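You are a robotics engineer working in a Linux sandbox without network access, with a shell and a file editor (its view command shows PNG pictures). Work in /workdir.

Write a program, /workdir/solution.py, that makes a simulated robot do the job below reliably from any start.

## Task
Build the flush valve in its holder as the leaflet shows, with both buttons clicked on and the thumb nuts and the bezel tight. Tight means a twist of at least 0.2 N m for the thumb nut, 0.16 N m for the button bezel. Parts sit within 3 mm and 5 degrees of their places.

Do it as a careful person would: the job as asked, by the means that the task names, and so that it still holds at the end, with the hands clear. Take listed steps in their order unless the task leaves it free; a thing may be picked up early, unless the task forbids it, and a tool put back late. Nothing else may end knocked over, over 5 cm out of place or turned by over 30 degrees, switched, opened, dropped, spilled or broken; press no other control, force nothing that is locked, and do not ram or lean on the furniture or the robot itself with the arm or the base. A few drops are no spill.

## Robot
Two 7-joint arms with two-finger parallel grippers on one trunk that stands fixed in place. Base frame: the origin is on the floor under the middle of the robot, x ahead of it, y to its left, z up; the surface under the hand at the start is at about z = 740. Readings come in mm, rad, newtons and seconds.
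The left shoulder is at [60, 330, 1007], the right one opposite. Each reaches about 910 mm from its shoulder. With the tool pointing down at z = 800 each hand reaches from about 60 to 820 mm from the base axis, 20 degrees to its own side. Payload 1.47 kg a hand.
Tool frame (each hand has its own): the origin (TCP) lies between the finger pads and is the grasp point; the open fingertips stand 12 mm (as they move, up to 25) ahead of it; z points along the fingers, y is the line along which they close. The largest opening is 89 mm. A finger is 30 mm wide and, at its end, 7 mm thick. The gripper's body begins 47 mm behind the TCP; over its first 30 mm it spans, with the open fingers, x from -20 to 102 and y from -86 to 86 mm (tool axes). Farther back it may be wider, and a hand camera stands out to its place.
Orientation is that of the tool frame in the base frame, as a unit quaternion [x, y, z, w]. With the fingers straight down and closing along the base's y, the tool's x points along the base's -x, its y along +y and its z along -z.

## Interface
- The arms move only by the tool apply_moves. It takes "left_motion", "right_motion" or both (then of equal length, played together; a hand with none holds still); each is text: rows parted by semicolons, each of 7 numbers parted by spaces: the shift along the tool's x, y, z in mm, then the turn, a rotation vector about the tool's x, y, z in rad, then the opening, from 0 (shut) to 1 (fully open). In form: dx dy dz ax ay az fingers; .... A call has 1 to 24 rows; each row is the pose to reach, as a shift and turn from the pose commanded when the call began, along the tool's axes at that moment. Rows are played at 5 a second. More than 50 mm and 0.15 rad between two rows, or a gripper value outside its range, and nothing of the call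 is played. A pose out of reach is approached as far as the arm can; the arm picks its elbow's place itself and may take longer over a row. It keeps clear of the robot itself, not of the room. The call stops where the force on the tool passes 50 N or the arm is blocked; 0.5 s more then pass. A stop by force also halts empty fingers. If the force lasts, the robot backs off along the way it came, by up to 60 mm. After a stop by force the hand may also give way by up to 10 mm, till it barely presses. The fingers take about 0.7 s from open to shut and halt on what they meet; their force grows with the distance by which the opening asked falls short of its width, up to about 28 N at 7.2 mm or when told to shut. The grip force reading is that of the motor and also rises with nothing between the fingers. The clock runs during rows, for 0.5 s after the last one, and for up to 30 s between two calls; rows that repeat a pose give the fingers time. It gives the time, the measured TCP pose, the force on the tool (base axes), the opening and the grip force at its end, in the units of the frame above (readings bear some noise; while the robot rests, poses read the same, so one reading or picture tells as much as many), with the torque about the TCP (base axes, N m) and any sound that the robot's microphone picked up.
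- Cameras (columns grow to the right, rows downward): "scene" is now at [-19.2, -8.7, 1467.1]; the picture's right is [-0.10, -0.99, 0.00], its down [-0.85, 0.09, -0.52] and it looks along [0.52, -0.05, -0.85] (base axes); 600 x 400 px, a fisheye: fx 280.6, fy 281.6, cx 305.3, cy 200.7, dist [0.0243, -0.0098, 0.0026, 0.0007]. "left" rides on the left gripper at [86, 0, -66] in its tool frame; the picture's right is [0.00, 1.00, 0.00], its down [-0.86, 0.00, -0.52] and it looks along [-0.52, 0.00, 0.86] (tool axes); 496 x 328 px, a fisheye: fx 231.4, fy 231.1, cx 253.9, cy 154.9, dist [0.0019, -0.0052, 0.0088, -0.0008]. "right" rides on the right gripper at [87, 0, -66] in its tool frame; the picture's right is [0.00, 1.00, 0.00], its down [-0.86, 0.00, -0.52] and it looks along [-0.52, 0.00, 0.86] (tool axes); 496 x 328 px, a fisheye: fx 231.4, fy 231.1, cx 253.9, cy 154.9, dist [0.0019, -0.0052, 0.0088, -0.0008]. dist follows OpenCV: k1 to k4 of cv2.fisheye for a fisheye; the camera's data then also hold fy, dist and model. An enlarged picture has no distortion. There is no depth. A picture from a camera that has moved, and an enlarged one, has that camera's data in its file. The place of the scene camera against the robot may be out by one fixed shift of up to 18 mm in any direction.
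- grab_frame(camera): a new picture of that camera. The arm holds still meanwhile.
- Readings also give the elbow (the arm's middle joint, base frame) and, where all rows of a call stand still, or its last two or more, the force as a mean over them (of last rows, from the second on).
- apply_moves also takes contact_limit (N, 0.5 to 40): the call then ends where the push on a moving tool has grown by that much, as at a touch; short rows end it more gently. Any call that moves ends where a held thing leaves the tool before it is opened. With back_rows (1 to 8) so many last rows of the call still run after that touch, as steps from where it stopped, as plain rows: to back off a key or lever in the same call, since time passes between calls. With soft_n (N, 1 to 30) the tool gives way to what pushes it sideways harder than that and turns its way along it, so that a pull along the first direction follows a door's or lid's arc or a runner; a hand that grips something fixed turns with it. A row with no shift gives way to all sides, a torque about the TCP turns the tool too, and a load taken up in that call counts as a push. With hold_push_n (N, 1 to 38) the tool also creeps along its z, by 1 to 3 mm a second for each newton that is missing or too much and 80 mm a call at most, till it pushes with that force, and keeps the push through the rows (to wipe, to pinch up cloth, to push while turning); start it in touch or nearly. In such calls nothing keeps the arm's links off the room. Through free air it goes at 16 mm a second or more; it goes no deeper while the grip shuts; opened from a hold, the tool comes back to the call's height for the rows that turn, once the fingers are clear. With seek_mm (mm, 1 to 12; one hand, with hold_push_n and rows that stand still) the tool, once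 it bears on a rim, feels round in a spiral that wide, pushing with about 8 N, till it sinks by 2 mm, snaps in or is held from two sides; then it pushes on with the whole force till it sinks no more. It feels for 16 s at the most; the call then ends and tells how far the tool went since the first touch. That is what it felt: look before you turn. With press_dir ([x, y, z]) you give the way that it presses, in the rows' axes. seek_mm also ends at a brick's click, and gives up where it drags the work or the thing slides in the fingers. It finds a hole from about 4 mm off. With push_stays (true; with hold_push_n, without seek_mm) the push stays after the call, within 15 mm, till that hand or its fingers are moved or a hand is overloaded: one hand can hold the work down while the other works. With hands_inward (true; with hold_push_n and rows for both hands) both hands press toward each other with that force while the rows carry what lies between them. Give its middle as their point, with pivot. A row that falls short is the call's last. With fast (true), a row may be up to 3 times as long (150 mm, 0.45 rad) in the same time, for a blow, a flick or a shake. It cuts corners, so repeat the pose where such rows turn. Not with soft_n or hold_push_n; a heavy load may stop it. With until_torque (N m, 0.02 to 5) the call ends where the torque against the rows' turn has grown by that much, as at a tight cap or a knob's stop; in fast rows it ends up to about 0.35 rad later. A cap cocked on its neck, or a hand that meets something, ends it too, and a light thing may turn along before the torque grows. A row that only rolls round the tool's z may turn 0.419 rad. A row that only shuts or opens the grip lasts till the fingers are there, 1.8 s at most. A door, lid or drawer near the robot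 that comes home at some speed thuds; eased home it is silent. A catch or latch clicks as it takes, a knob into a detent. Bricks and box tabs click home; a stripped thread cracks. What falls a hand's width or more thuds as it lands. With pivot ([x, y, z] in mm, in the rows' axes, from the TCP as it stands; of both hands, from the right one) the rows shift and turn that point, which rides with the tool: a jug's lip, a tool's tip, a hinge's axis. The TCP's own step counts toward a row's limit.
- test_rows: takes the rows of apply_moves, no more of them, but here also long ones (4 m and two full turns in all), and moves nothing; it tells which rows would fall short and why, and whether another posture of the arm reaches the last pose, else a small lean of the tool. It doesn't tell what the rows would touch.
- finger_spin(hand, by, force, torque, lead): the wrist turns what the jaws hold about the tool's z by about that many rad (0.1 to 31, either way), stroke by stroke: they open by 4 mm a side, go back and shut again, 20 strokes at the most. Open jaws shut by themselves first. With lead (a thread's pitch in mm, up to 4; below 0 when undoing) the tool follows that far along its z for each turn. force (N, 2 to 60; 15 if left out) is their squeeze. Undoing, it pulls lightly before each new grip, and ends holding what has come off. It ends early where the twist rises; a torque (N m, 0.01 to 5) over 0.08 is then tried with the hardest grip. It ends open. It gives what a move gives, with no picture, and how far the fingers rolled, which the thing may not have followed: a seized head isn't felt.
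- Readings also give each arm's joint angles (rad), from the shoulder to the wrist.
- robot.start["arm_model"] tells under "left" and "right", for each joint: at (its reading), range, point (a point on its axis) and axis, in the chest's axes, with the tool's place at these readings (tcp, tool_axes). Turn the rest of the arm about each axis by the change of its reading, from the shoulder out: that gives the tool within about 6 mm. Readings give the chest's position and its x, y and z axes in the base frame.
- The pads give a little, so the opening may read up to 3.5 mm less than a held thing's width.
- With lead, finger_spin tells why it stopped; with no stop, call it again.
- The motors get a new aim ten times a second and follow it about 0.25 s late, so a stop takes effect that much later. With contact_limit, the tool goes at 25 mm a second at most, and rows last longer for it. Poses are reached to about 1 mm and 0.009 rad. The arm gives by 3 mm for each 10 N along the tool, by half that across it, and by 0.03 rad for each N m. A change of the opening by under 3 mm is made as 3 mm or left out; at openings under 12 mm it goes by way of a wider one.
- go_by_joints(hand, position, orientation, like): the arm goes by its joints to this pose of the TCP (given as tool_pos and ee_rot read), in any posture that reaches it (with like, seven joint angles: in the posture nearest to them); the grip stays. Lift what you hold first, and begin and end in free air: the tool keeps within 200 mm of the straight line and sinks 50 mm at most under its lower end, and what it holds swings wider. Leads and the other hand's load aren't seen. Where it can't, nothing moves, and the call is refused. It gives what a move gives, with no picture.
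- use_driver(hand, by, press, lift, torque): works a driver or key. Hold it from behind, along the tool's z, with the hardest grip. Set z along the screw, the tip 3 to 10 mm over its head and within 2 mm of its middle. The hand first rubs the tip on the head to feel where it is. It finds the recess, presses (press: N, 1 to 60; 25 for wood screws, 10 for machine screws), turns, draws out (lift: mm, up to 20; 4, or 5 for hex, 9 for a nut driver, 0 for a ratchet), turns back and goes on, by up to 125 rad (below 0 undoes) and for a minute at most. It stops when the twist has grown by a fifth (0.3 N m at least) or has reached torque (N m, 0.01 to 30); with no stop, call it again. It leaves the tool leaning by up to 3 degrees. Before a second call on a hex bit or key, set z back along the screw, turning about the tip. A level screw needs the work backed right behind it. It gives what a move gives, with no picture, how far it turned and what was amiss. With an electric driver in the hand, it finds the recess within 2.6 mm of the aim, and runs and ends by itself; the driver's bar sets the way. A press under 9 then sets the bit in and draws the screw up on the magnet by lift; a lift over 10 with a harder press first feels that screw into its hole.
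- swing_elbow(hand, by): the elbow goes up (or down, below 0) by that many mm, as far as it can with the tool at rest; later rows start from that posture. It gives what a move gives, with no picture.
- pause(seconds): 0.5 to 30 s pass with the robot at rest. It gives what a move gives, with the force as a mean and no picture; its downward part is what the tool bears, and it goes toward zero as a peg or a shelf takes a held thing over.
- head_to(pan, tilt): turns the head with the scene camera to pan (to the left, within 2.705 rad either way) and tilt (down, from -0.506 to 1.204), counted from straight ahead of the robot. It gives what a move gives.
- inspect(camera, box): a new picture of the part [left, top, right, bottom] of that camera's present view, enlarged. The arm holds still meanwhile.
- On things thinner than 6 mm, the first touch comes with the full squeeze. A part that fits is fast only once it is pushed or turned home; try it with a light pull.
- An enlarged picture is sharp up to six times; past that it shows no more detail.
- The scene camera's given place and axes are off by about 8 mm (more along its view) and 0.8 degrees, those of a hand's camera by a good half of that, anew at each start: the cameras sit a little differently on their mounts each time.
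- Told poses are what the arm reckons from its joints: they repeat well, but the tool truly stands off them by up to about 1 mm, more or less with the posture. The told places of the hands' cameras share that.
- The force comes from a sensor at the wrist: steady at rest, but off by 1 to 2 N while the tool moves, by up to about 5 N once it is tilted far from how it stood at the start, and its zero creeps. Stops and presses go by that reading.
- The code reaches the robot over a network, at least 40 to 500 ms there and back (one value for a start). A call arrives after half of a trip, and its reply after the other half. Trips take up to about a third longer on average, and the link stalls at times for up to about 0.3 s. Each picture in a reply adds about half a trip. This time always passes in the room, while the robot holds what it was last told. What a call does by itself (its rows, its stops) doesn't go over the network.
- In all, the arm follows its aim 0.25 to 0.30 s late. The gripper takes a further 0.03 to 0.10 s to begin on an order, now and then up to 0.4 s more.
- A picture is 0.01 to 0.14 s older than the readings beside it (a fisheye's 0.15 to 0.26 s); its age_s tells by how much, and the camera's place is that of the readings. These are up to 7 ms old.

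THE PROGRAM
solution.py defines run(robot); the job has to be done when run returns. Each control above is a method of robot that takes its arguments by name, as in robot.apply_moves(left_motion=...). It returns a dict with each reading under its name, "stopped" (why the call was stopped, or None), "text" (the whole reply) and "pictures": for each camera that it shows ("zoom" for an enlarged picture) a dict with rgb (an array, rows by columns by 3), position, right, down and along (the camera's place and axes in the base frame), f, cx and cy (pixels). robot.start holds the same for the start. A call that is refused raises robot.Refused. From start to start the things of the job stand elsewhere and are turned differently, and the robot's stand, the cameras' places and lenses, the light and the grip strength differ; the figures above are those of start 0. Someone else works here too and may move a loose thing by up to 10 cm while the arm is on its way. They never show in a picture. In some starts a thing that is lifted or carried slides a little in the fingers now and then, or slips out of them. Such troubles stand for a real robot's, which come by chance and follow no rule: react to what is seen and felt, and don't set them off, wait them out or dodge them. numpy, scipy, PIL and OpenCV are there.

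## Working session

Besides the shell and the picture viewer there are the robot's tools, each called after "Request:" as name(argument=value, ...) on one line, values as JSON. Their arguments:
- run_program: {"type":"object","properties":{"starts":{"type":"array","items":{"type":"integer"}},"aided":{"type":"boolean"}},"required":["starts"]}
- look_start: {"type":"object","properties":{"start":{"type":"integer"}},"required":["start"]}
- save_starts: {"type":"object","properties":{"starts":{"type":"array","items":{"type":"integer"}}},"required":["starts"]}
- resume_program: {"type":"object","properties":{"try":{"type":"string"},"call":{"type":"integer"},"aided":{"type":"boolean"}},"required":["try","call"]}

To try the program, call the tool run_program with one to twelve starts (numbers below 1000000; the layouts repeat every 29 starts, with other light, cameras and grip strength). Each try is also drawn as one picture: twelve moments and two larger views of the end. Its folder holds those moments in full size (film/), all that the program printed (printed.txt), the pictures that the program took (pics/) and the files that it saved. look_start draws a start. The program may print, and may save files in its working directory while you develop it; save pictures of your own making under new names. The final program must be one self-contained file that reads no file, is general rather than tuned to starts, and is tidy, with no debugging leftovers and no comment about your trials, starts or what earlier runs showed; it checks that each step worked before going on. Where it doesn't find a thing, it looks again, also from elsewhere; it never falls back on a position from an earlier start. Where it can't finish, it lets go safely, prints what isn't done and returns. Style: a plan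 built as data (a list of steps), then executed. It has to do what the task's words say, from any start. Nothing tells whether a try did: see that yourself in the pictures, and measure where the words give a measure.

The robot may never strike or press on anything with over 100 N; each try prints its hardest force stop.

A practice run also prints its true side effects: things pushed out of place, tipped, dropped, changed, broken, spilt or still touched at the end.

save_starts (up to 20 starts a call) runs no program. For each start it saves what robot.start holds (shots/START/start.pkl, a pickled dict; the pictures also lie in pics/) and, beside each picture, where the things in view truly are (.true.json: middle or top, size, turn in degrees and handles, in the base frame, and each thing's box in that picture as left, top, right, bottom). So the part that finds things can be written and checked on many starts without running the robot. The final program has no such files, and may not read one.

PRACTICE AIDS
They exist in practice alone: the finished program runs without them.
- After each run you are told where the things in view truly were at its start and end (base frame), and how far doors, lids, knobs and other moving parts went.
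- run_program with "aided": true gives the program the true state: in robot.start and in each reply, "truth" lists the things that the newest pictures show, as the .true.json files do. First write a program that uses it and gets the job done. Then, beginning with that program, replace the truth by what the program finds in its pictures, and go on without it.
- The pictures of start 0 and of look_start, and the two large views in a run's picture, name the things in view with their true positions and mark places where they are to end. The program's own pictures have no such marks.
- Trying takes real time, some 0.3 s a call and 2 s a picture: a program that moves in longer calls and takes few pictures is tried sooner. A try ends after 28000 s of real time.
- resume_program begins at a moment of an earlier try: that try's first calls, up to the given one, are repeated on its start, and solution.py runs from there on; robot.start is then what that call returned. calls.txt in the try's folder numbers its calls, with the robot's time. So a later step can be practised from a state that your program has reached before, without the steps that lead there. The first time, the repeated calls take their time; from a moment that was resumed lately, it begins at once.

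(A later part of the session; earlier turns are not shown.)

```bash
cd /workdir; cat dev/src/70_planner.py dev/src/60_table.py dev/src/30_shapes.py
```

```text
# ---------------------------------------------------------------- choosing grips and ways

GAP = 7.0  # between each open finger and the part


@dataclass
class Grip:
    arm: Arm
    tool: np.ndarray
    width: float
    opening: float = WIDEST
    cost: float = 0.0


@dataclass
class Move:
    grip: Grip
    release: np.ndarray  # the tool's pose at which the part is let go
    goal: np.ndarray     # the part's pose then
    opening: float
    cost: float
    rise: float          # how far above that pose the straight way down begins
    final: bool


def handiest(grips, count=80):
    return sorted(grips, key=lambda grip: grip.cost)[:count]


class Planner:
    """Chooses, for the table as it is now, where the hands take a part and where they put it."""

    def __init__(self, arms, table, part, thorough=False, setbacks=()):
        self.arms, self.table, self.part, self.thorough = arms, table, part, thorough
        self.setbacks = setbacks  # the arms and tilts with which this step has already failed
        self.obstacles = table.obstacles(part)
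        self.known = {}

    def awkwardness(self, arm, tool, width):
        """A cost for gripping or letting go at a pose, and how wide to open there; None if it won't do."""
        key = (arm.side, round(width), *np.rint(tool[:3].ravel() * ((100, 100, 100, 5) * 3)).astype(int))
            self.known[key] = None
            tilt, winding = tilt_of(tool), abs(arm.winding(tool))
            spare = min(arm.spare(tool), arm.spare(raised(tool, 50)))
            if -35 < tilt < 65 and winding < (140 if abs(tilt) < 20 else 100) and SPARE < spare < 430:
                for opening, price in ((width + 2 * GAP, 0.0), (width + 7, 1.5)):
                    skin = np.vstack([arm.skin(tool, opening), carry(tool, fingers(round(width)).skin)])
                    room = clearance(skin, self.obstacles, 14)
                    if room > 1.8 and skin[:, 2].min() > TABLE + 1:
                        cost = (abs(tilt) / 15 + (winding / 100) ** 2 + max(0, 25 - spare) / 10
                                + (14 - room) ** 2 / 40 + price)
                        self.known[key] = cost, opening
                        break

    def pinches(self, part, height):
        """The headings in which the fingers can close on a part; for each, the point between them, and the width."""
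        hold, (yaw, tilt) = part.shape.hold, attitude(part.pose)
        if not hold.sided:
            for turned in range(0, 360, 15 if abs(tilt) < 45 else 180):
                yield yaw + turned, carry(part.pose, [0, hold.y, height]), hold.width, 0
            return
        skews = (0, 90, -10, 10, -20, 20) if self.thorough and abs(tilt) < 45 else (0, 90)
        for skew, turned in product(skews, (0, 180)):
            middle, closing = carry(part.pose, [hold.x, 0, height]), turn(z=yaw + skew)[:3, 1]
            extent = (part.corners - middle) @ closing
            yield yaw + skew + turned, middle + (extent.max() + extent.min()) / 2 * closing, np.ptp(extent), skew

    def grips(self, part, low, steepest=60):
        inset = (part.shape.height - low) / 2
        floor = TABLE + 2 + (part.shape.hold.floor if abs(attitude(part.pose)[1]) < 45 else 0)
        tilts, slides = (0, 15, 30, 45, 60, -20), (0,)
        if self.thorough and part is self.part:
            tilts, slides = range(-30, 61, 5), (0, -8, 8)
        tilts = [tilt for tilt in tilts if abs(tilt) <= steepest]
        for (heading, middle, width, skew), tilt, slide in product(self.pinches(part, low + inset), tilts, slides):
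            tool = tool_pose(middle, heading, tilt) @ shift(tilt / 15 + slide, 0, inset - tip_of(width))
            tool = raised(tool, max(0, floor - fingertips(tool, width)))
            if part.clearance(carry(tool, WRIST.skin[WRIST.skin[:, 2] > -90])) < 3:
                continue
            for arm in self.arms:
                rated = self.awkwardness(arm, tool, width)
                if rated:
                    yield Grip(arm, tool, width, rated[1], rated[0] + 2 * bool(skew) + (tilt < 0) + bool(slide))

    def moves(self, part, grips, goal, step=None):
        """The ways to bring a part to a pose with one of the grips, the handiest first."""
        stands = abs(attitude(goal)[1]) < 45
        goals = [goal @ turn(z=yaw) for yaw in (range(0, 360, 15) if stands and not part.shape.period else (0,))]
        rise = step.entry + 10 - step.seat - step.drop if step else 25
        moves = []
        for grip in grips:
            arm, relative = grip.arm, inv(part.pose) @ grip.tool
            tilt = tilt_of(goal @ relative)
            if abs((goal @ relative)[2, 1]) > 0.1 or step and step.square and abs(tilt) > 5:
                continue
            doubt = 3 * sum(arm is failed and abs(tilt - failed_tilt) < 8 for failed, failed_tilt in self.setbacks)
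            for pose in goals:
                release = pose @ relative
                rated = arm.spare(raised(release, rise)) > SPARE and self.awkwardness(arm, release, grip.width)
                if rated:
                    cost = grip.cost + rated[0] + doubt + abs(arm.winding(release) - arm.winding(grip.tool)) / 200
                    moves.append(Move(grip, release, pose, rated[1], cost, rise, bool(step)))
        return sorted(moves, key=lambda move: move.cost)

    @cached_property
    def spots(self):
        return self.table.free_spots(self.part)

    def stops(self, tilt, yaw):
        """Poses in which the part could be put down."""
        shape = self.part.shape
        tilt = shape.rest_near(tilt)
        if shape is ROD and not tilt:
            yield from (Body(ROD, shift(*slot)) for slot in self.table.slots()
                        if all(norm(slot - rod.origin) > 10 for rod in self.table.of(ROD)))
            return
        for by in (0, 30, -30, 60, -60, 90, -90, 120, -120, 150, -150, 180) if shape.period or tilt else (0,):
            for spot in self.spots:
                stop = Body(shape, shift(*spot) @ shape.resting(yaw + by, tilt))
                if clearance(carry(stop.pose, shape.skin), self.obstacles) > 20:
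                    yield stop

    def routes(self, part, step, stops):
        """The first moves of ways to fit the part that put it down so many times in between.

        For a part that is upside down, the way ends where it lies on its side.
        """
        tilt = attitude(part.pose)[1]
        if stops == 0 and abs(tilt) < 45:
            grips = handiest(self.grips(part, step.low or part.shape.hold.low, 0 if step.square else 45))
            yield from self.moves(part, grips, raised(self.table.frame @ step.place, step.drop), step)
        if stops == 0 and abs(tilt) < 135:
            return
        grips = handiest(self.grips(part, part.shape.hold.low))
        rest = (90, 0) if stops == 0 else (0, step.yaw) if stops == 1 and abs(tilt) < 135 else (tilt, 0)
        for stop in self.stops(*rest) if grips else ():
            moves = self.moves(part, grips, raised(stop.pose, 1.0))
            if moves and (stops == 0 or next(self.routes(stop, step, stops - 1), None)):
                yield from moves[:2]

    def options(self, step):
        """Moves towards fitting the part; a stop on the table is preferred to a very awkward direct move."""
        direct = list(self.routes(self.part, step, 0))
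        yield from [move for move in direct if move.cost < 9][:40:4]
        yield from islice(self.routes(self.part, step, 1), 10)
        yield from [move for move in direct if move.cost >= 9][:20:4]
        yield from islice(self.routes(self.part, step, 2), 10)

    def shunts(self, grips=None):
        """Moves that only take the part to a roomy place."""
        grips = grips or handiest(self.grips(self.part, self.part.shape.hold.low))
        yaw, tilt = attitude(self.part.pose)
        for stop in self.stops(tilt, yaw) if grips else ():
            yield from self.moves(self.part, grips, raised(stop.pose, 1.0))[:2]


def flight(arm, start, end, obstacles, opening, load=None):
    """Waypoints up, across and down, at the least height that keeps well clear of everything."""
    best, most = None, -np.inf
    lowest = min(start[2, 3], end[2, 3])
    for pull in (0, 120):
        for height in (lowest, *np.arange(lowest + 15, 1080, 15)):
            first, last = (arm.drawn_in(raised(pose, max(0, height - pose[2, 3]))) for pose in (start, end))
            corners = [first, last]
            if pull:
                corners[1:1] = [shift(*pull * unit(arm.shoulder[:2] - pose[:2, 3])) @ pose for pose in corners]
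            room = 22.0
            for pose in arm.way(corners[1:], 25, 12, start=first):
                points = arm.skin(pose, opening)
                if load:
                    points = np.vstack([points, carry(pose @ load.pose, load.shape.skin)])
                room = clearance(points, obstacles, room)
                if room < most:
                    break
            if room > most + 1:
                best, most = corners, room
            if most > 21:
                return best
    if most < 3:
        raise Trouble(f'the {arm.side} arm has no clear way')
    return best


def outlooks(arm, point, height, obstacles, winding=0):
    """Poses at a height from which the hand's camera sees a point, the handiest first."""
    options = []
    for turned, tilt, back in product(range(-120, 121, 30), (0, 15, 30, 45), range(0, 201, 50)):
        place = np.r_[point[:2] + back * unit(arm.shoulder[:2] - point[:2]), height]
        pose = tool_pose(place, arm.bearing(place) + turned, tilt)
        seen = unit(carry(inv(pose @ arm.mount), point))
        if SPARE < arm.spare(pose) < 430 and abs(seen[0]) < 0.4 and -0.33 < seen[1] < 0.2:
            options.append((abs(turned - winding) / 30 + tilt / 25 + back / 100, pose))
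    for _, pose in sorted(options, key=lambda option: option[0]):
        if clearance(arm.skin(pose, WIDEST), obstacles) > 22:
            yield pose


# ---------------------------------------------------------------- what is on the table

class Table:
    """What is known of the things on the table, and of the room between them."""

    CELL = 10.0
    CENTRE, HALF_X, HALF_Y = (650, 0), 500, 750

    def __init__(self, needed):
        self.needed = needed  # how many things of each shape there are
        self.block = None
        self.built = {}       # for each step that is done, the part as it sits in the valve
        self.loose = []
        self.clutter = []     # the leaflet, the wall and whatever else stands behind the work
        self.cells = grid(self.CENTRE, self.HALF_X, self.HALF_Y, self.CELL)
        self.open = None      # the cells that are table top

    @property
    def frame(self):
        return self.block.pose

    def things(self, without=None):
        return [body for body in (self.block, *self.built.values(), *self.loose) if body is not without]

    def obstacles(self, without=None):
        return self.things(without) + self.clutter

    def of(self, shape):
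        return [body for body in self.loose if body.shape is shape]

    def missing(self, shape):
        return self.needed[shape] - sum(body.shape is shape for body in (*self.loose, *self.built.values()))

    def next_for(self, step):
        """The part to use for a step: near its place, and surely what it seems."""
        goal = self.frame @ step.place
        return min(self.of(step.shape), key=lambda body: apart(body.pose, goal) - 100 * body.rating, default=None)

    def swap(self, old, *new):
        self.loose = [body for body in self.loose if body is not old] + list(new)

    def settle(self, step, sunk=False):
        """Notes a part as on its seat."""
        self.built[step] = step.body(raised(self.frame, -step.sinks if sunk else 0))

    def chart(self, view, smallest):
        """Maps the table top. Whatever is not known, and larger than `smallest`, counts as a tall obstacle."""
        pixels = view.project(self.cells)
        plain = view.coloured('table') | (view.outreach(self.things()) < FAR)
        strange = ~(view.inside(pixels) & view.sample(plain, pixels))
        strange = np.uint8(strange).reshape(int(2 * self.HALF_Y / self.CELL) + 1, -1)
        strange = cv2.morphologyEx(strange, cv2.MORPH_CLOSE, np.ones((3, 3)))
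        self.open = cv2.morphologyEx(strange, cv2.MORPH_OPEN, np.ones((int(smallest / self.CELL) | 1,) * 2)) == 0
        cells = self.cells[~self.open.ravel() & (self.cells[:, 0] > self.block.origin[0] + 110)]
        self.clutter = []
        for y in range(-650, 650, 50):
            behind = cells[(cells[:, 1] >= y) & (cells[:, 1] <= y + 50), 0]
            if len(behind):
                screen = Prism(box(behind.min() - 5, behind.min() + 400, y, y + 50), 0, 270)
                self.clutter.append(Body(Shape('clutter', [screen]), shift(z=TABLE)))

    def on_top(self, places, border):
        """Those of the places that are on the table top and at least `border` inside its open part."""
        inside = cv2.distanceTransform(np.pad(np.uint8(self.open), 1), cv2.DIST_L2, 5)[1:-1, 1:-1] * self.CELL
        cell = np.rint((places[:, :2] - self.cells[0, :2]) / self.CELL).astype(int)
        column, row = np.clip(cell, 0, np.array(inside.shape[::-1]) - 1).T
        return places[inside[row, column] > border]

    def slots(self):
        """Where the rods stand in their rack."""
        return [carry(rack.pose, [0, SLOT_Y * end, 4]) for rack in self.of(RACK) for end in ENDS]

    def look_for(self, view, shape, count, others, fallen=False, least=0.42):
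        """Up to `count` things of a shape that the view shows besides the others, the surest first."""
        places = self.on_top(grid(self.CENTRE, self.HALF_X, self.HALF_Y, 4 if shape is BRIDGE else 3), 15)
        if shape.colour == 'chrome':
            places = on_bare_top(view, shape, near_colour(view, view.coloured(shape.colour), shape, places), others)
        found = [] if shape is ROD else find(view, shape, places, others, count, least=least)
        for slot in self.slots() if shape is ROD else ():
            found += find(view, ROD, grid(slot, 2, 2, 1, slot[2]), others + found, 1, [(0, 0)], least - 0.1)
        if fallen and not shape.period:
            found += find(view, shape, places, others, count, attitudes_of(shape, True), 0.6)
        return sorted(found, key=lambda body: -body.rating)[:count]

    def gather(self, view, fallen=False, least=0.42):
        """Adds the things that are missing and show in the view."""
        for family in FAMILIES:
            found = [body for shape in family if self.missing(shape) > 0
                     for body in self.look_for(view, shape, self.missing(shape) + len(family) // 3,
                                               self.things(), fallen, least)]
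            for body in sorted(found, key=lambda body: -body.rating):
                if self.missing(body.shape) > 0 and not any(overlap(body, other) for other in self.loose):
                    self.loose.append(body)

    def spot(self, view, body, within, least=0.45):
        """The thing as the view shows it near its known place, if it does; it has more likely stayed as it was."""
        others, (yaw, tilt) = self.things(body), attitude(body.pose)
        turns = body.shape.period or abs(tilt) > 45
        attitudes = [(yaw, tilt)] + (attitudes_of(body.shape, True) if turns else [])
        places = grid(body.middle, within, within, max(1, within / 7), body.bounds[0][2])
        found = find(view, body.shape, places, others, 1, attitudes, least)
        stayed = fit(view, body, (3, 3, 0, 0, 0, 5 if turns else 0), others)
        stayed.rating = view.support(stayed, others)
        if stayed.rating > least + 0.15:
            found.append(stayed)
        return max(found, key=lambda seen: merit(view, seen, others) * (1 + 0.12 * alike(seen, body)), default=None)

    def refresh(self, view, wanted=None):
        """Brings up to date the things in a view; gives the wanted one anew, or None if it isn't there."""
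        result = None
        for body in [body for family in FAMILIES for shape in family for body in self.of(shape)]:
            if body is not wanted and not in_plain_view(view, body, self.things(body)):
                continue
            near = self.spot(view, body, 14)
            found = [near] if near else self.look_for(view, body.shape, 1, self.things(body), least=0.68)[:1]
            if body is wanted:
                self.swap(body, *found)
                result = found[0] if found else None
            elif found and found[0].rating > 0.68:
                self.swap(body, *found)
        self.gather(view, least=0.6)
        return result

    def free_spots(self, part, count=6):
        """Roomy places near the holder to put a part down on, the best first."""
        wish = np.array([self.block.origin[0] - 110, 0.4 * self.block.origin[1]])
        places = self.on_top(grid(wish, 250, 350, 25), 55)
        others = self.obstacles(part)
        costs = [0.12 * norm(place[:2] - wish) - clearance(place[None], others, 90) for place in places]
        spots = []
        for place in places[np.argsort(costs)]:
            if len(spots) < count and all(norm(place - spot) > 70 for spot in spots):
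                spots.append(place)
        return spots


# ---------------------------------------------------------------- the things

def ring_spots(radius, z):
    return rim(disc(radius), z, most=12)[0]


def axis_spots(low, high):
    return np.c_[np.zeros((8, 2)), np.linspace(low, high, 8)]


def ring_rests(outer, bore, height):
    return {0: ring_spots((outer + bore) / 2, height),
            90: levels(arc(outer, 0, 0, 156, 204, 4), np.linspace(3, height - 3, 3))}


def ring(name, colour, outer, bore, height, low):
    return Shape(name, [Prism(disc(outer), 0, height)], [rim(disc(bore), z) for z in (0.7, height - 0.7)], colour,
                 ring_rests(outer, bore, height), hold=Hold(2 * outer, low, 2 * bore + 2))


def button(name, flat, dots):
    """The origin is the socket, x points away from the flat side."""
    half = np.degrees(np.arccos((12 - flat) / 21))
    outline = arc(21, -12, 0, -half, half, 25)
    face = 0.7 * outline + 0.3 * outline.mean(0)
    marks = [rim(outline, 19.5), rim(disc(5.2), 0), *(rim(disc(2.4, 0, y), 24) for y in dots)]
    rests = {0: rim(face, 24, most=12)[0], 90: levels([[-flat, y] for y in (-15, -5, 5, 15)], (5, 10, 15)),
             180: rim(face, 0, most=12)[0], -90: levels(arc(21, -12, 0, -24, 24, 4), (5, 10, 15))}
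    telltale = Shape('groove, socket and dots', [Prism(box(-flat - 0.1, -flat, -18, 18), 19.2, 19.8)], marks)
    patches = {'blue': levels(np.vstack([disc(1, 0, y) for y in dots]), [24.1]), 'hole': levels(disc(1.5), [-0.1])}
    return Shape(name, [Prism(outline, 0, 24)], marks, 'chrome', rests, 360,
                 Hold(np.ptp(outline[:, 1]), 12, x=max(-flat + 1, -10), sided=True), telltale, patches)


VALVE_Y, COLUMN_Y, ROD_Y, SLOT_Y = 5.0, 67.0, 12.0, 24.0
ENDS = (1, -1)

BLOCK = Shape('holder',
              [Prism(slab(56, 105, 6), 0, 27.7)]
              + [Prism(disc(5, x, y), 28.5, 37) for end in ENDS
                 for x, y in ((39.8, 55 * end), (-39.8, 55 * end), (0, 88.8 * end))],
              [rim(disc(3.5, 44 * side, 93 * end), 28.6) for side in ENDS for end in ENDS])
SEAT = Shape('valve seat', [Prism(disc(27.6, 0, VALVE_Y), 36, 41.3), Prism(disc(5.1, 0, VALVE_Y), 42, 87.7)],
             [rim(disc(22.1, 0, VALVE_Y), 41)])
BASE = Shape('valve base',
             [Prism(slab(34, 83, 14), 28, 35.6), *SEAT.prisms]
             + [Prism(disc(radius, 0, COLUMN_Y * end), low, high) for end in ENDS
                for radius, low, high in ((4.85, 36, 146), (4.0, 146, 160))], SEAT.marks)
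HOLDER = Shape('holder', BLOCK.prisms + BASE.prisms, BLOCK.marks + BASE.marks, 'wood',
               {0: rim(slab(49, 99, 12), 28, most=20)[0]}, 180)
RACK = Shape('rod rack', [Prism(slab(16, 45, 4), 0, 18)], [], 'wood', {0: rim(slab(11, 39, 4), 18, most=12)[0]}, 180)

SEAL = Shape('valve seal', [Prism(disc(28.4), 0, 4), Prism(disc(9.7), 4, 16)], [rim(disc(5.6), 15.3)],
             'red', {0: ring_spots(21, 4)}, hold=Hold(20, 6, 13, floor=4))
TUBE = Shape('overflow tube', [Prism(disc(26), 0.6, 6), Prism(disc(14), 6, 98)], [rim(disc(10.55), 97.3)],
             'white', {0: np.vstack([ring_spots(20, 6), ring_spots(12, 97)[::2]]), 97.4: axis_spots(10, 90)},
             hold=Hold(28, 78))
LARGE_FLOAT = ring('large float', 'blue', 26.7, 14.8, 26, 13)
SMALL_FLOAT = ring('small float', 'green', 22.7, 14.8, 22, 8)
COLLAR = ring('float collar', 'yellow', 18.85, 14.75, 15, 3)
NUT = ring('thumb nut', 'blue', 12.7, 4.45, 15, 3)
SPACER = Shape('column spacer', [Prism(disc(13), 0, 4), Prism(disc(8.8), 4, 96), Prism(disc(13), 96, 100)],
               [rim(disc(6.2), 100)], 'black', {0: axis_spots(4, 96), 90: axis_spots(4, 96)}, hold=Hold(26, 86, 14))
BRIDGE = Shape('valve bridge', [Prism(slab(25, 82, 16), 0, 9), Prism(disc(23.9, 0, VALVE_Y), 9, 31)],
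               [rim(disc(radius, 0, y), z) for end in ENDS
                for radius, y, z in ((5.6, COLUMN_Y * end, 8.4), (4.35, VALVE_Y + ROD_Y * end, 30.4))],
               'white', {0: rim(slab(17, 76, 12), 9, most=16)[0]}, 360, Hold(48, 13, floor=9, y=VALVE_Y))
ROD = Shape('push rod', [Prism(disc(4), 1, 37), Prism(disc(3), 0, 38)], [], 'orange',
            {0: axis_spots(19, 37), 90: axis_spots(3, 35)}, hold=Hold(8, 24))
LARGE_BUTTON = button('large flush button', 13.7, (4, -4))
SMALL_BUTTON = button('small flush button', 7.7, (0,))
BEZEL = Shape('button bezel', [Prism(disc(28), 0, 12), Prism(disc(28.2), 12, 33)], [rim(disc(22.6), 32.4)],
              'chrome', ring_rests(28, 22.6, 33), hold=Hold(56.5, 17, 47))

# Things of one family may be taken for each other. The plainest to recognise come first.
FAMILIES = ((BRIDGE,), (SEAL,), (COLLAR,), (SMALL_FLOAT,), (LARGE_FLOAT, NUT), (RACK,), (ROD,), (TUBE,), (SPACER,),
            (BEZEL, LARGE_BUTTON, SMALL_BUTTON))
```

```bash
cd /workdir; cat dev/slides.py; python dev/slides.py 030 034 038 039 2>&1 | tail -60
```

```text
import glob,re,sys,numpy as np
for d in sorted(sum((glob.glob(f'/workdir/runs/{a}*/') for a in sys.argv[1:]),[])):
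    out=[];n=0;t0=0
    for l in open(d+'log.txt'):
        t=l[11:].strip()
        if t.startswith('TAKE'): n+=1; first=True
        if t.startswith('spot'): t0=float(l[5:11])
        if t.startswith('slide'): first=False
        if t.startswith('held') and first:
            dd=np.array([float(x) for x in re.search(r' d \[(.*?)\]',t).group(1).split()])
            if np.linalg.norm(dd[:3])>2.2 or abs(dd[3:]).max()>3: out.append('%s@%s %s'%(t.split('[')[0][5:].strip()[-12:],l[:4].strip(),dd.round().astype(int).tolist()))
        if 'slipped' in t: out.append('SLIP %s +%ds'%(t.split(': the ')[-1][:12],float(l[5:11])-t0))
    print(d.split('/')[-2],n,'; '.join(out))
030_start1 18 push rod@541 [-4, 0, 8, 1, -12, 0]; push rod@545 [4, 0, -3, -1, 2, 0]
030_start13 22 push rod@523 [-3, 1, 2, 1, -1, 0]; push rod@527 [-3, 0, 3, 0, 4, 0]; push rod@559 [-3, 1, 2, 1, -2, 0]
030_start3 20 olumn spacer@450 [1, 0, -2, 1, -1, 0]; thumb nut@594 [0, 0, -2, 0, 0, 0]; push rod@653 [-4, 0, 3, 1, -1, 0]; push rod@689 [-5, 0, 4, -1, 2, 0]; push rod@693 [-4, 0, 5, 0, 3, 0]
030_start4 15 olumn spacer@338 [-2, 0, 2, 0, 1, 0]; thumb nut@406 [2, -1, -1, 0, 1, 0]; push rod@521 [-3, 0, 2, 0, -2, 0]; push rod@525 [-3, 0, 3, 0, 4, 0]; push rod@557 [-3, 0, 2, -2, -1, 0]
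030_start5 5 SLIP valve seal h +8s
030_start9 16 small float@236 [0, 0, -3, 0, 1, 0]; olumn spacer@416 [-1, 0, 2, 0, 0, 0]; olumn spacer@449 [-2, 0, 2, 0, 0, 0]; olumn spacer@515 [-1, 0, 2, 0, 0, 0]; olumn spacer@548 [-2, 0, 2, 0, 0, 0]
034_start1 15 verflow tube@100 [-2, 0, 3, 0, 1, 0]
034_start11 15 thumb nut@395 [2, 0, -2, 0, 0, 0]
034_start14 0 
034_start17 20 olumn spacer@359 [-2, 0, 2, 0, 1, 0]
034_start18 19 
034_start19 19 valve seal@65 [-3, 0, 2, 0, 0, 0]
034_start3 20 SLIP overflow tub +9s; push rod@535 [1, -1, 0, -1, 4, 0]; push rod@539 [-2, 0, 1, 0, -3, 0]
034_start4 20 thumb nut@404 [2, -1, -2, 0, 0, 0]; push rod@522 [-4, 0, 5, -1, 4, 0]; push rod@555 [-2, 0, 13, 0, -24, 0]; push rod@559 [5, 0, -15, 0, 26, 0]; SLIP small flush  +7s; flush button@673 [1, 1, -1, 0, 0, -8]; flush button@781 [0, 1, 1, 1, 14, -7]
034_start5 8 SLIP float collar +8s
034_start6 14 
034_start8 19 push rod@539 [2, 0, 0, 0, 6, 0]; push rod@543 [-2, 0, 1, 0, -4, 0]; flush button@652 [-2, 0, 4, 0, 9, 0]
034_start9 24 float collar@62 [-1, 0, -5, 0, 0, 0]; SLIP valve seal h +6s; flush button@694 [-2, 0, 2, 0, -1, 0]; SLIP small flush  +17s; SLIP small flush  +236s
038_start4 10 SLIP small flush  +11s
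039_start9 3 SLIP small flush  +8s; flush button@759 [-2, 0, 2, 0, 3, 0]
```

```bash
cd /workdir; cat dev/src/40_vision.py
```

```text
# ---------------------------------------------------------------- seeing

# Ranges of redness, blueness and lightness (logarithmic), each measured against the table top.
COLOURS = {
    'table': ((-0.08, 0.08), (-0.1, 0.1), (-1.0, 0.6)),
    'red': ((0.7, 2.0), (-0.9, -0.15), (-1.5, 0.5)),
    'orange': ((0.45, 1.5), (-2.5, -0.5), (-1.5, 0.7)),
    'wood': ((0.3, 0.85), (-1.0, -0.25), (-0.8, 0.8)),
    'yellow': ((0.15, 0.6), (-2.5, -0.42), (-0.8, 0.9)),
    'green': ((-0.6, -0.09), (-0.8, -0.08), (-0.8, 0.6)),
    'blue': ((-0.8, 0.05), (0.3, 1.5), (-1.0, 0.7)),
    'white': ((0.08, 0.34), (-0.18, 0.25), (-0.3, 2.0)),
    'black': ((-0.12, 0.4), (-0.2, 0.3), (-3.0, -0.3)),
    'hole': ((-0.5, 0.8), (-0.8, 0.6), (-5.0, -1.3)),
    'chrome': ((0.07, 0.6), (-0.4, 0.9), (-1.3, 2.0)),
}
FAR = 1e5
REACHES = (4, 2.5, 1.5, 1.0, 0.7)
SWELL = 0.15


def camera_pose(picture):
    pose = shift(*picture['position'])
    pose[:3, :3] = Rotation.from_matrix(np.c_[picture['right'], picture['down'], picture['along']]).as_matrix()
    return pose


def mosaic(pictures):
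    """Joins enlarged pictures that one camera took from one pose."""
    focal = max(picture['f'] for picture in pictures)
    spans = np.array([[(np.array(corner) - (picture['cx'], picture['cy'])) / picture['f'] * focal
                       for corner in ((0, 0), picture['rgb'].shape[1::-1])] for picture in pictures])
    first = spans[:, 0].min(0)
    size = tuple(int(n) for n in spans[:, 1].max(0) - first)
    total, weight = np.zeros((*size[::-1], 3), np.float32), np.full(size[::-1], 1e-6, np.float32)
    for picture, span in zip(pictures, spans):
        warp = np.c_[np.eye(2) * focal / picture['f'], span[0] - first]
        inner = np.pad(np.ones(np.array(picture['rgb'].shape[:2]) - 4, np.uint8), 2)
        share = cv2.warpAffine(cv2.distanceTransform(inner, cv2.DIST_L1, 3), warp, size)
        total += cv2.warpAffine(picture['rgb'], warp, size, flags=cv2.INTER_CUBIC) * share[..., None]
        weight += share
    return dict(pictures[0], rgb=np.uint8(total / weight[..., None] + 0.5), f=focal, cx=-first[0], cy=-first[1])


class View:
    """An undistorted picture with its camera's pose; `screens` are bodies known to stand in the way."""

    def __init__(self, picture, error=np.eye(4), screens=()):
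        self.rgb, self.focal = picture['rgb'], picture['f']
        self.centre = np.array([picture['cx'], picture['cy']])
        self.size = np.array(self.rgb.shape[1::-1])
        self.told = camera_pose(picture)
        self.camera = self.told @ error
        self.screens = list(screens)
        self.image = cv2.GaussianBlur(np.float32(self.rgb), (0, 0), 0.8)
        self.flows, self.masks = {}, {}

    @property
    def eye(self):
        return self.camera[:3, 3]

    def project(self, points):
        seen = (points - self.eye) @ self.camera[:3, :3]
        return self.centre + self.focal * seen[..., :2] / np.maximum(seen[..., 2:], 1.0)

    def scale(self, point):
        """Pixels to a millimetre at a point."""
        return self.focal / max((point - self.eye) @ self.camera[:3, 2], 1.0)

    def inside(self, pixels, border=3):
        within = np.abs(pixels - (self.size - 1) / 2) <= (self.size - 1) / 2 - border
        return within[..., 0] & within[..., 1]

    def sample(self, layer, pixels):
        column, row = (np.clip(pixels[..., k] + 0.5, 0, self.size[k] - 1).astype(int) for k in (0, 1))
        return layer[row, column]

    def across(self, points, directions):
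        """The pixels of points on edges, and the unit normals of those edges in the picture."""
        pixels = self.project(points)
        return pixels, unit(self.project(points + 0.05 * directions) - pixels)[..., ::-1] * [1, -1]

    @cached_property
    def tints(self):
        light = np.log(self.image + 4)
        red, green, blue = np.moveaxis(light, -1, 0)
        tints = np.dstack([red - green, blue - (red + green) / 2, light.mean(-1)])
        some = tints[::3, ::3].reshape(-1, 3)
        some = some[(some[:, 0] < -0.04) & (some[:, 1] < 0.05) & (some[:, 2] > 3.3)]
        return tints - (np.median(some, 0) if len(some) > 100 else np.array([-0.14, -0.17, 4.7]))

    def coloured(self, colour):
        if colour not in self.masks:
            self.masks[colour] = cv2.inRange(self.tints, *np.transpose(COLOURS[colour])) > 0
        return self.masks[colour]

    def outreach(self, bodies=()):
        """For each pixel, the level distance up to which the bodies leave the view free."""
        patches = []
        for body in (*self.screens, *bodies):
            for prism in body.shape.prisms:
                corners = carry(body.pose, prism.corners)
                distance = 0.0 if body in self.screens else norm((corners - self.eye)[:, :2], axis=1).min()
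                patches.append((distance, np.int32(np.rint(np.clip(self.project(corners), -1e4, 1e4)))))
        free = np.full(self.size[::-1], FAR, np.float32)
        for distance, pixels in sorted(patches, key=lambda patch: -patch[0]):
            cv2.fillConvexPoly(free, cv2.convexHull(pixels), distance)
        return cv2.erode(free, np.ones((3, 3)))

    def shows(self, points, pixels, free):
        distances = np.hypot(points[..., 0] - self.eye[0], points[..., 1] - self.eye[1])
        return self.inside(pixels) & (self.sample(free, pixels) > distances)

    @cached_property
    def grain(self):
        """The usual colour step between neighbouring pixels where there is no edge."""
        return max(float(np.median(norm(self.image[::4, 1:] - self.image[::4, :-1], axis=-1))), 0.6)

    def flow(self, blur):
        """The direction of nearby edges, as cosine and sine of twice their normal's angle."""
        if blur not in self.flows:
            dx, dy = (cv2.Sobel(self.image, -1, *order) / 8 for order in ((1, 0), (0, 1)))
            xx, yy, xy = (cv2.GaussianBlur((a * b).sum(-1), (0, 0), blur) for a, b in ((dx, dx), (dy, dy), (dx, dy)))
            self.flows[blur] = np.dstack([xx - yy, 2 * xy]) / (xx + yy + (2.5 * self.grain) ** 2)[..., None]
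        return self.flows[blur]

    def match(self, body, others, reach):
        """Looks for the body's edges within `reach` of where they should show.

        Gives the edge points, the way in which each is seen to lie off, by how much, and how clearly.
        """
        points, directions = body.edges(self.eye, [*self.screens, *others])
        pixels, normals = self.across(points, directions)
        keep = self.inside(pixels)
        points, pixels, normals = points[keep], pixels[keep], normals[keep]
        if not len(points):
            return points, points, np.zeros(0), np.zeros(0)
        span = max(reach * self.scale(body.ball[0]), 1.5)
        offsets = np.arange(-np.ceil(span) - 1, np.ceil(span) + 1.1, 0.5)
        line = pixels[:, None] + offsets[:, None] * normals[:, None]
        along = (normals[:, ::-1] * [1, -1])[:, None]
        profile = sum(cv2.remap(self.image, np.float32(line + k * along), None, cv2.INTER_CUBIC,
                                borderMode=cv2.BORDER_REPLICATE) for k in (-1.5, 0, 1.5)) / 3
        steps, offsets = norm(profile[:, 2:] - profile[:, :-2], axis=-1), offsets[1:-1]
        peaks = np.zeros(steps.shape, bool)
        peaks[:, 1:-1] = (steps[:, 1:-1] >= steps[:, :-2]) & (steps[:, 1:-1] > steps[:, 2:])
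        best = np.argmax(peaks * steps * np.exp(-(offsets / span) ** 2), 1).clip(1, len(offsets) - 2)
        each = np.arange(len(best))
        before, at, after = (steps[each, best + k] for k in (-1, 0, 1))
        found = offsets[best] + 0.25 * np.clip((before - after) / np.minimum(before - 2 * at + after, -1e-6), -2, 2)
        clear = peaks[each, best] * np.clip(at / self.grain / 3 - 0.6, 0, 1)
        seen = (points - self.eye) @ self.camera[:3, :3]
        ways = np.c_[normals, -(normals * seen[:, :2]).sum(1) / seen[:, 2]] @ self.camera[:3, :3].T
        return points, ways, found * seen[:, 2] / self.focal, clear

    def support(self, body, others=()):
        """The share of the body's visible edges that the picture bears out."""
        points, _, misses, clear = self.match(body, others, 0.8)
        close = np.abs(misses) < max(0.6, 1.0 / self.scale(body.ball[0]))
        return float((clear * close).sum() / max(len(points), 12))


def levers(points, ways, frame):
    """How far each point moves along its way for a small twist about a frame."""
    axes = frame[:3, :3]
    return np.c_[ways @ axes, np.radians(np.cross(points - frame[:3, 3], ways) @ axes)]


def trust(misses, clear, reach):
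    """Weights that discount stray edges, and allow for neighbouring points erring together."""
    weights = clear / (1 + (3 * misses / reach) ** 2)
    return weights / 0.12 ** 2 * min(1.0, 25 / max(len(misses), 1))


def improve(guess, slack, terms):
    """One Gauss-Newton step; `slack` tells how far each unknown may stray from zero."""
    normal = np.diag(1 / np.maximum(slack, 1e-4) ** 2)
    pull = -normal @ guess
    for jacobian, misses, weights in terms:
        normal = normal + jacobian.T @ (jacobian * weights[:, None])
        pull = pull + jacobian.T @ (misses * weights)
    return guess + np.linalg.solve(normal, pull)


def fit(view, body, slack, others=(), frame=None, reaches=REACHES):
    """Moves a body, by a twist about the frame, until its edges lie on those of the picture.

    A seventh unknown lets blur and shadow swell its outline, which would otherwise pass for nearness.
    """
    frame = shift(*body.origin) if frame is None else frame
    guess, fitted = np.zeros(7), body
    for reach in reaches:
        points, ways, misses, clear = view.match(fitted, others, reach)
        outward = np.sign(((points - fitted.ball[0]) * ways).sum(1))
        jacobian, stepped = np.c_[levers(points, ways, frame), outward], guess
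        for _ in range(3):
            left = misses - jacobian @ (stepped - guess)
            stepped = improve(stepped, np.r_[slack, SWELL], [(jacobian, left, trust(left, clear, reach))])
        guess = stepped
        fitted = body.moved(frame @ twist(guess[:6]) @ inv(frame) @ body.pose)
    return fitted


def calibrate(views, holder, holder_slack, camera_slack):
    """Finds how a camera truly sits on its mount from its views of the holder; corrects the views."""
    slack = np.r_[camera_slack, holder_slack, np.tile([0.3, 0.3, 0.3, 0.05, 0.05, 0.05], len(views))]
    guess, fitted = np.zeros(len(slack)), holder
    for view in views:
        view.camera = view.told
    # Each view is first fitted alone, since the told camera may be off by more than the edges' spacing.
    cameras = []
    for view in views:
        rough = find(view, HOLDER, grid(holder.origin, 45, 45, 3), attitudes=[attitude(holder.pose)], least=0.0)
        if not rough:
            raise Trouble('the holder does not show where it should')
        alone = fit(view, rough[0], (9, 9, 9, 2, 2, 2), reaches=(6, 5, 4, 3, 2, 1.5, 1))
        cameras.append(holder.pose @ inv(alone.pose) @ view.told)
    matches = []
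    for view, camera in zip(views, cameras):
        view.camera = camera
        matches.append(view.match(holder, (), 0.8))
        if view.support(holder) < 0.4:
            raise Trouble('the holder does not look as it should')
    for _ in range(6):
        fitted, terms = holder.pose @ twist(guess[6:12]), []
        for k, (view, camera, (points, ways, misses, clear)) in enumerate(zip(views, cameras, matches)):
            own = slice(12 + 6 * k, 18 + 6 * k)
            view.camera = view.told @ twist(guess[:6]) @ twist(guess[own])
            expected = carry(camera @ inv(view.camera) @ fitted @ inv(holder.pose), points)
            jacobian = np.zeros((len(points), len(guess)))
            jacobian[:, :6] = jacobian[:, own] = -levers(points, ways, camera)
            jacobian[:, 6:12] = levers(points, ways, holder.pose)
            terms.append((jacobian, misses - ((expected - points) * ways).sum(1), trust(misses, clear, 0.8)))
        guess = improve(guess, slack, terms)
    return twist(guess[:6]), holder.moved(holder.pose @ twist(guess[6:12]))


def attitudes_of(shape, fallen=False):
    """The yaws and tilts in which to look for a thing; a round one is taken to stand unless it has fallen."""
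    step = 360 / np.ceil(max(24, 0.5 * np.ptp(shape.corners, axis=0).max()))
    return [(yaw, tilt) for tilt in shape.rests if shape.period or bool(tilt) == fallen
            for yaw in (np.arange(0, shape.period or 360, step) if shape.period or tilt else [0])]


def find(view, shape, places, others=(), count=1, attitudes=None, least=0.42):
    """Looks for up to `count` things of one shape that rest on the places."""
    free = view.outreach([other for other in others if not nested(shape, other.shape)])
    coloured = view.coloured(shape.colour)
    places = near_colour(view, coloured & (free == FAR), shape, places)
    tried = []
    for yaw, tilt in attitudes_of(shape) if attitudes is None else attitudes:
        tilt = shape.rest_near(tilt)
        resting = shape.resting(yaw, tilt)
        share = colour_share(view, coloured, free, places[:, None] + carry(resting, shape.rests[tilt]))
        enough = share > np.clip(share.max(initial=0) - 0.2, 0.3, 0.6)
        likely, share = places[enough], share[enough]
        cells = np.unique(likely[:, :2] // 60, axis=0, return_inverse=True)[1].ravel()
        for cell in range(cells.max(initial=-1) + 1):
            group = likely[cells == cell]
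            scores = edge_scores(view, Body(shape, shift(*group.mean(0)) @ resting), group - group.mean(0), free)
            scores *= share[cells == cell]
            tried.append((scores.max(), tilt, Body(shape, shift(*group[scores.argmax()]) @ resting)))
    rated, seeds = [], []
    for score, tilt, body in sorted(tried, key=lambda entry: -entry[0]):
        if score > 0.15 and len(seeds) < 2 * count + 6 and not any(alike(body, seed) for seed in seeds):
            seeds.append(body)
            body = fit(view, body, (6, 6, 0, 0, 0, 12 if shape.period or tilt else 0), others)
            body.rating = rate(view, body, others, free)
            rated.append(body)
    found = []
    for body in sorted(rated, key=lambda body: -merit(view, body, others)):
        if body.rating > least and len(found) < count and not any(overlap(body, other) for other in [*found, *others]):
            found.append(body)
    return found


def rate(view, body, others, free=None):
    """How well the picture bears out a body, by its edges and its colour."""
    spots = carry(body.pose, body.shape.rests[body.shape.rest_near(attitude(body.pose)[1])])
    share = colour_share(view, view.coloured(body.shape.colour), view.outreach() if free is None else free, spots[None])
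    return view.support(body, others) * min(1.0, 0.35 + share[0])


def mirroring(view, body):
    """The share of a chrome thing that mirrors the table where it should, and the room where it should."""
    points, normals = body.shape.prisms[0].facets
    points, normals = carry(body.pose, points), normals @ body.pose[:3, :3].T
    rays = unit(points - view.eye)
    facing = -(rays * normals).sum(1)
    rise = rays[:, 2] + 2 * facing * normals[:, 2]
    right = view.sample(view.coloured('chrome') | view.coloured('hole'), view.project(points)) == (rise > 0)
    return np.average(right, weights=np.maximum(facing, 0) * (np.abs(rise) > 0.25) + 1e-9)


def merit(view, body, others):
    """Its rating, weighted by the signs that tell which way round a button is."""
    if not body.shape.telltale:
        return body.rating
    signs = view.support(Body(body.shape.telltale, body.pose), [body, *others])
    for colour, spots in body.shape.patches.items():
        spots = carry(body.pose, spots)
        signs += (view.sample(view.coloured(colour), view.project(spots)) & ~body.hides(spots, view.eye)).mean()
    usual = -45 < attitude(body.pose)[1] < 135
    return body.rating * (1 + 0.4 * signs) * mirroring(view, body) ** 1.5 * (1 if usual else 0.88)


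def follow(view, body, tool, others):
    """Finds how a part sits in the fingers, also after it has slid or swung between them."""
    frame = tool @ shift(z=18)
    slack = (2, 0.6, 1.5, 0.7, 2.5, 2.5 if body.shape.period else 0.3)
    best = fit(view, body, slack, others, frame, REACHES[1:])
    best.rating = view.support(best, others)
    if best.rating < 0.85:
        free = view.outreach()
        offsets = grid((0, 0), 12, 15, 1.5)[:, :2] @ tool[:3, [0, 2]].T
        for swing in range(-24, 25, 4):
            swung = body.moved(frame @ turn(y=swing) @ inv(frame) @ body.pose)
            offset = shift(*offsets[edge_scores(view, swung, offsets, free).argmax()])
            rival = fit(view, swung.moved(offset @ swung.pose), slack, others, offset @ frame, REACHES[1:])
            rival.rating = view.support(rival, others)
            if rival.rating > best.rating + 0.06:
                best = rival
    return best


def find_on_guide(view, expected, others, stops, highest):
    """Finds a part that can only stand higher or lower than expected, most likely by one of the `stops`."""
    aside = unit(np.cross(expected.origin - view.eye, [0, 0, 1]))
    slack = (0.8, 0.8, 2, 0.5, 0.5, 3 if expected.shape.period else 0)
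    tried = []
    for height, offset in (*product(set(stops), (0, -2, 2)), *product(np.arange(min(stops) + 4, highest + 3, 4), [0])):
        body = fit(view, expected.moved(shift(*offset * aside[:2], height) @ expected.pose), slack, others,
                   reaches=REACHES[1:])
        body.rating = rate(view, body, others) - 0.06 * (height not in stops) - 0.01 * abs(offset)
        tried.append(body)
    return max(tried, key=lambda body: body.rating)


def in_plain_view(view, body, others):
    return (view.inside(view.project(body.corners)).all()
            and len(body.edges(view.eye, [*view.screens, *others])[0]) > 0.8 * len(body.edges(view.eye)[0]))


def on_bare_top(view, shape, places, others):
    """Those of the places about which the table top shows, unlike about look-alikes on the floor or the leaflet."""
    middles = places + [0, 0, shape.height / 2]
    radii = (norm(np.ptp(shape.corners, axis=0)) / 2 + 3) * view.focal / norm(middles - view.eye, axis=1)
    pixels = view.project(middles)[:, None] + radii[:, None, None] * disc(1)[::2]
    bare, covered = (view.inside(pixels) & view.sample(mask, pixels)
                     for mask in (view.coloured('table'), view.outreach(others) < FAR))
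    return places[(bare.sum(1) > 3) & ((bare | covered).sum(1) > 9)]


def near_colour(view, coloured, shape, places):
    """Those of the places that show in the picture and have enough of the colour about them."""
    middles = places + [0, 0, min(shape.height / 2, 25)]
    pixels = view.project(middles)
    half = 0.7 * np.ptp(shape.corners, axis=0).max() * view.focal / norm(middles - view.eye, axis=1)
    (left, top), (right, bottom) = (np.clip(pixels + side * half[:, None], 0, view.size).astype(int).T
                                    for side in (-1, 1))
    sums = cv2.integral(np.uint8(coloured))
    amount = sums[bottom, right] - sums[top, right] - sums[bottom, left] + sums[top, left]
    return places[view.inside(pixels, -20) & (amount > 0.08 * half ** 2)]


def colour_share(view, coloured, free, spots):
    """For each row of spots, the share that has the right colour; zero where too few of them show."""
    pixels = view.project(spots)
    shown = view.shows(spots, pixels, free)
    count = shown.sum(1)
    return (view.sample(coloured, pixels) & shown).sum(1) / np.maximum(count, 1) * (count >= 0.5 * spots.shape[1])


def edge_scores(view, body, offsets, free):
    """How well the picture's edges run along the body's own when it is moved by each offset."""
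    points, directions = body.edges(view.eye)
    every = len(points) // 60 + 1
    normals = view.across(points[::every], directions[::every])[1]
    points = points[::every] + offsets[:, None]
    pixels = view.project(points)
    flow = view.sample(view.flow(round(float(np.clip(1.2 * view.scale(body.origin), 1, 6)))), pixels)
    agree = flow[..., 0] * (normals[:, 0] ** 2 - normals[:, 1] ** 2) + flow[..., 1] * 2 * normals.prod(-1)
    shown = view.shows(points, pixels, free)
    return (agree * shown).sum(1) / np.maximum(shown.sum(1), 0.7 * shown.shape[1])


def alike(a, b):
    return norm(a.middle - b.middle) < 9 and (a.pose[:3, :3] * b.pose[:3, :3]).sum() > 2.8


def nested(a, b):
    return {a, b} == {ROD, RACK}


def overlap(a, b):
    return not nested(a.shape, b.shape) and min(a.clearance(b.ball[0][None]), b.clearance(a.ball[0][None]),
                                                a.clearance(b.corners) + 4, b.clearance(a.corners) + 4) < 0
```

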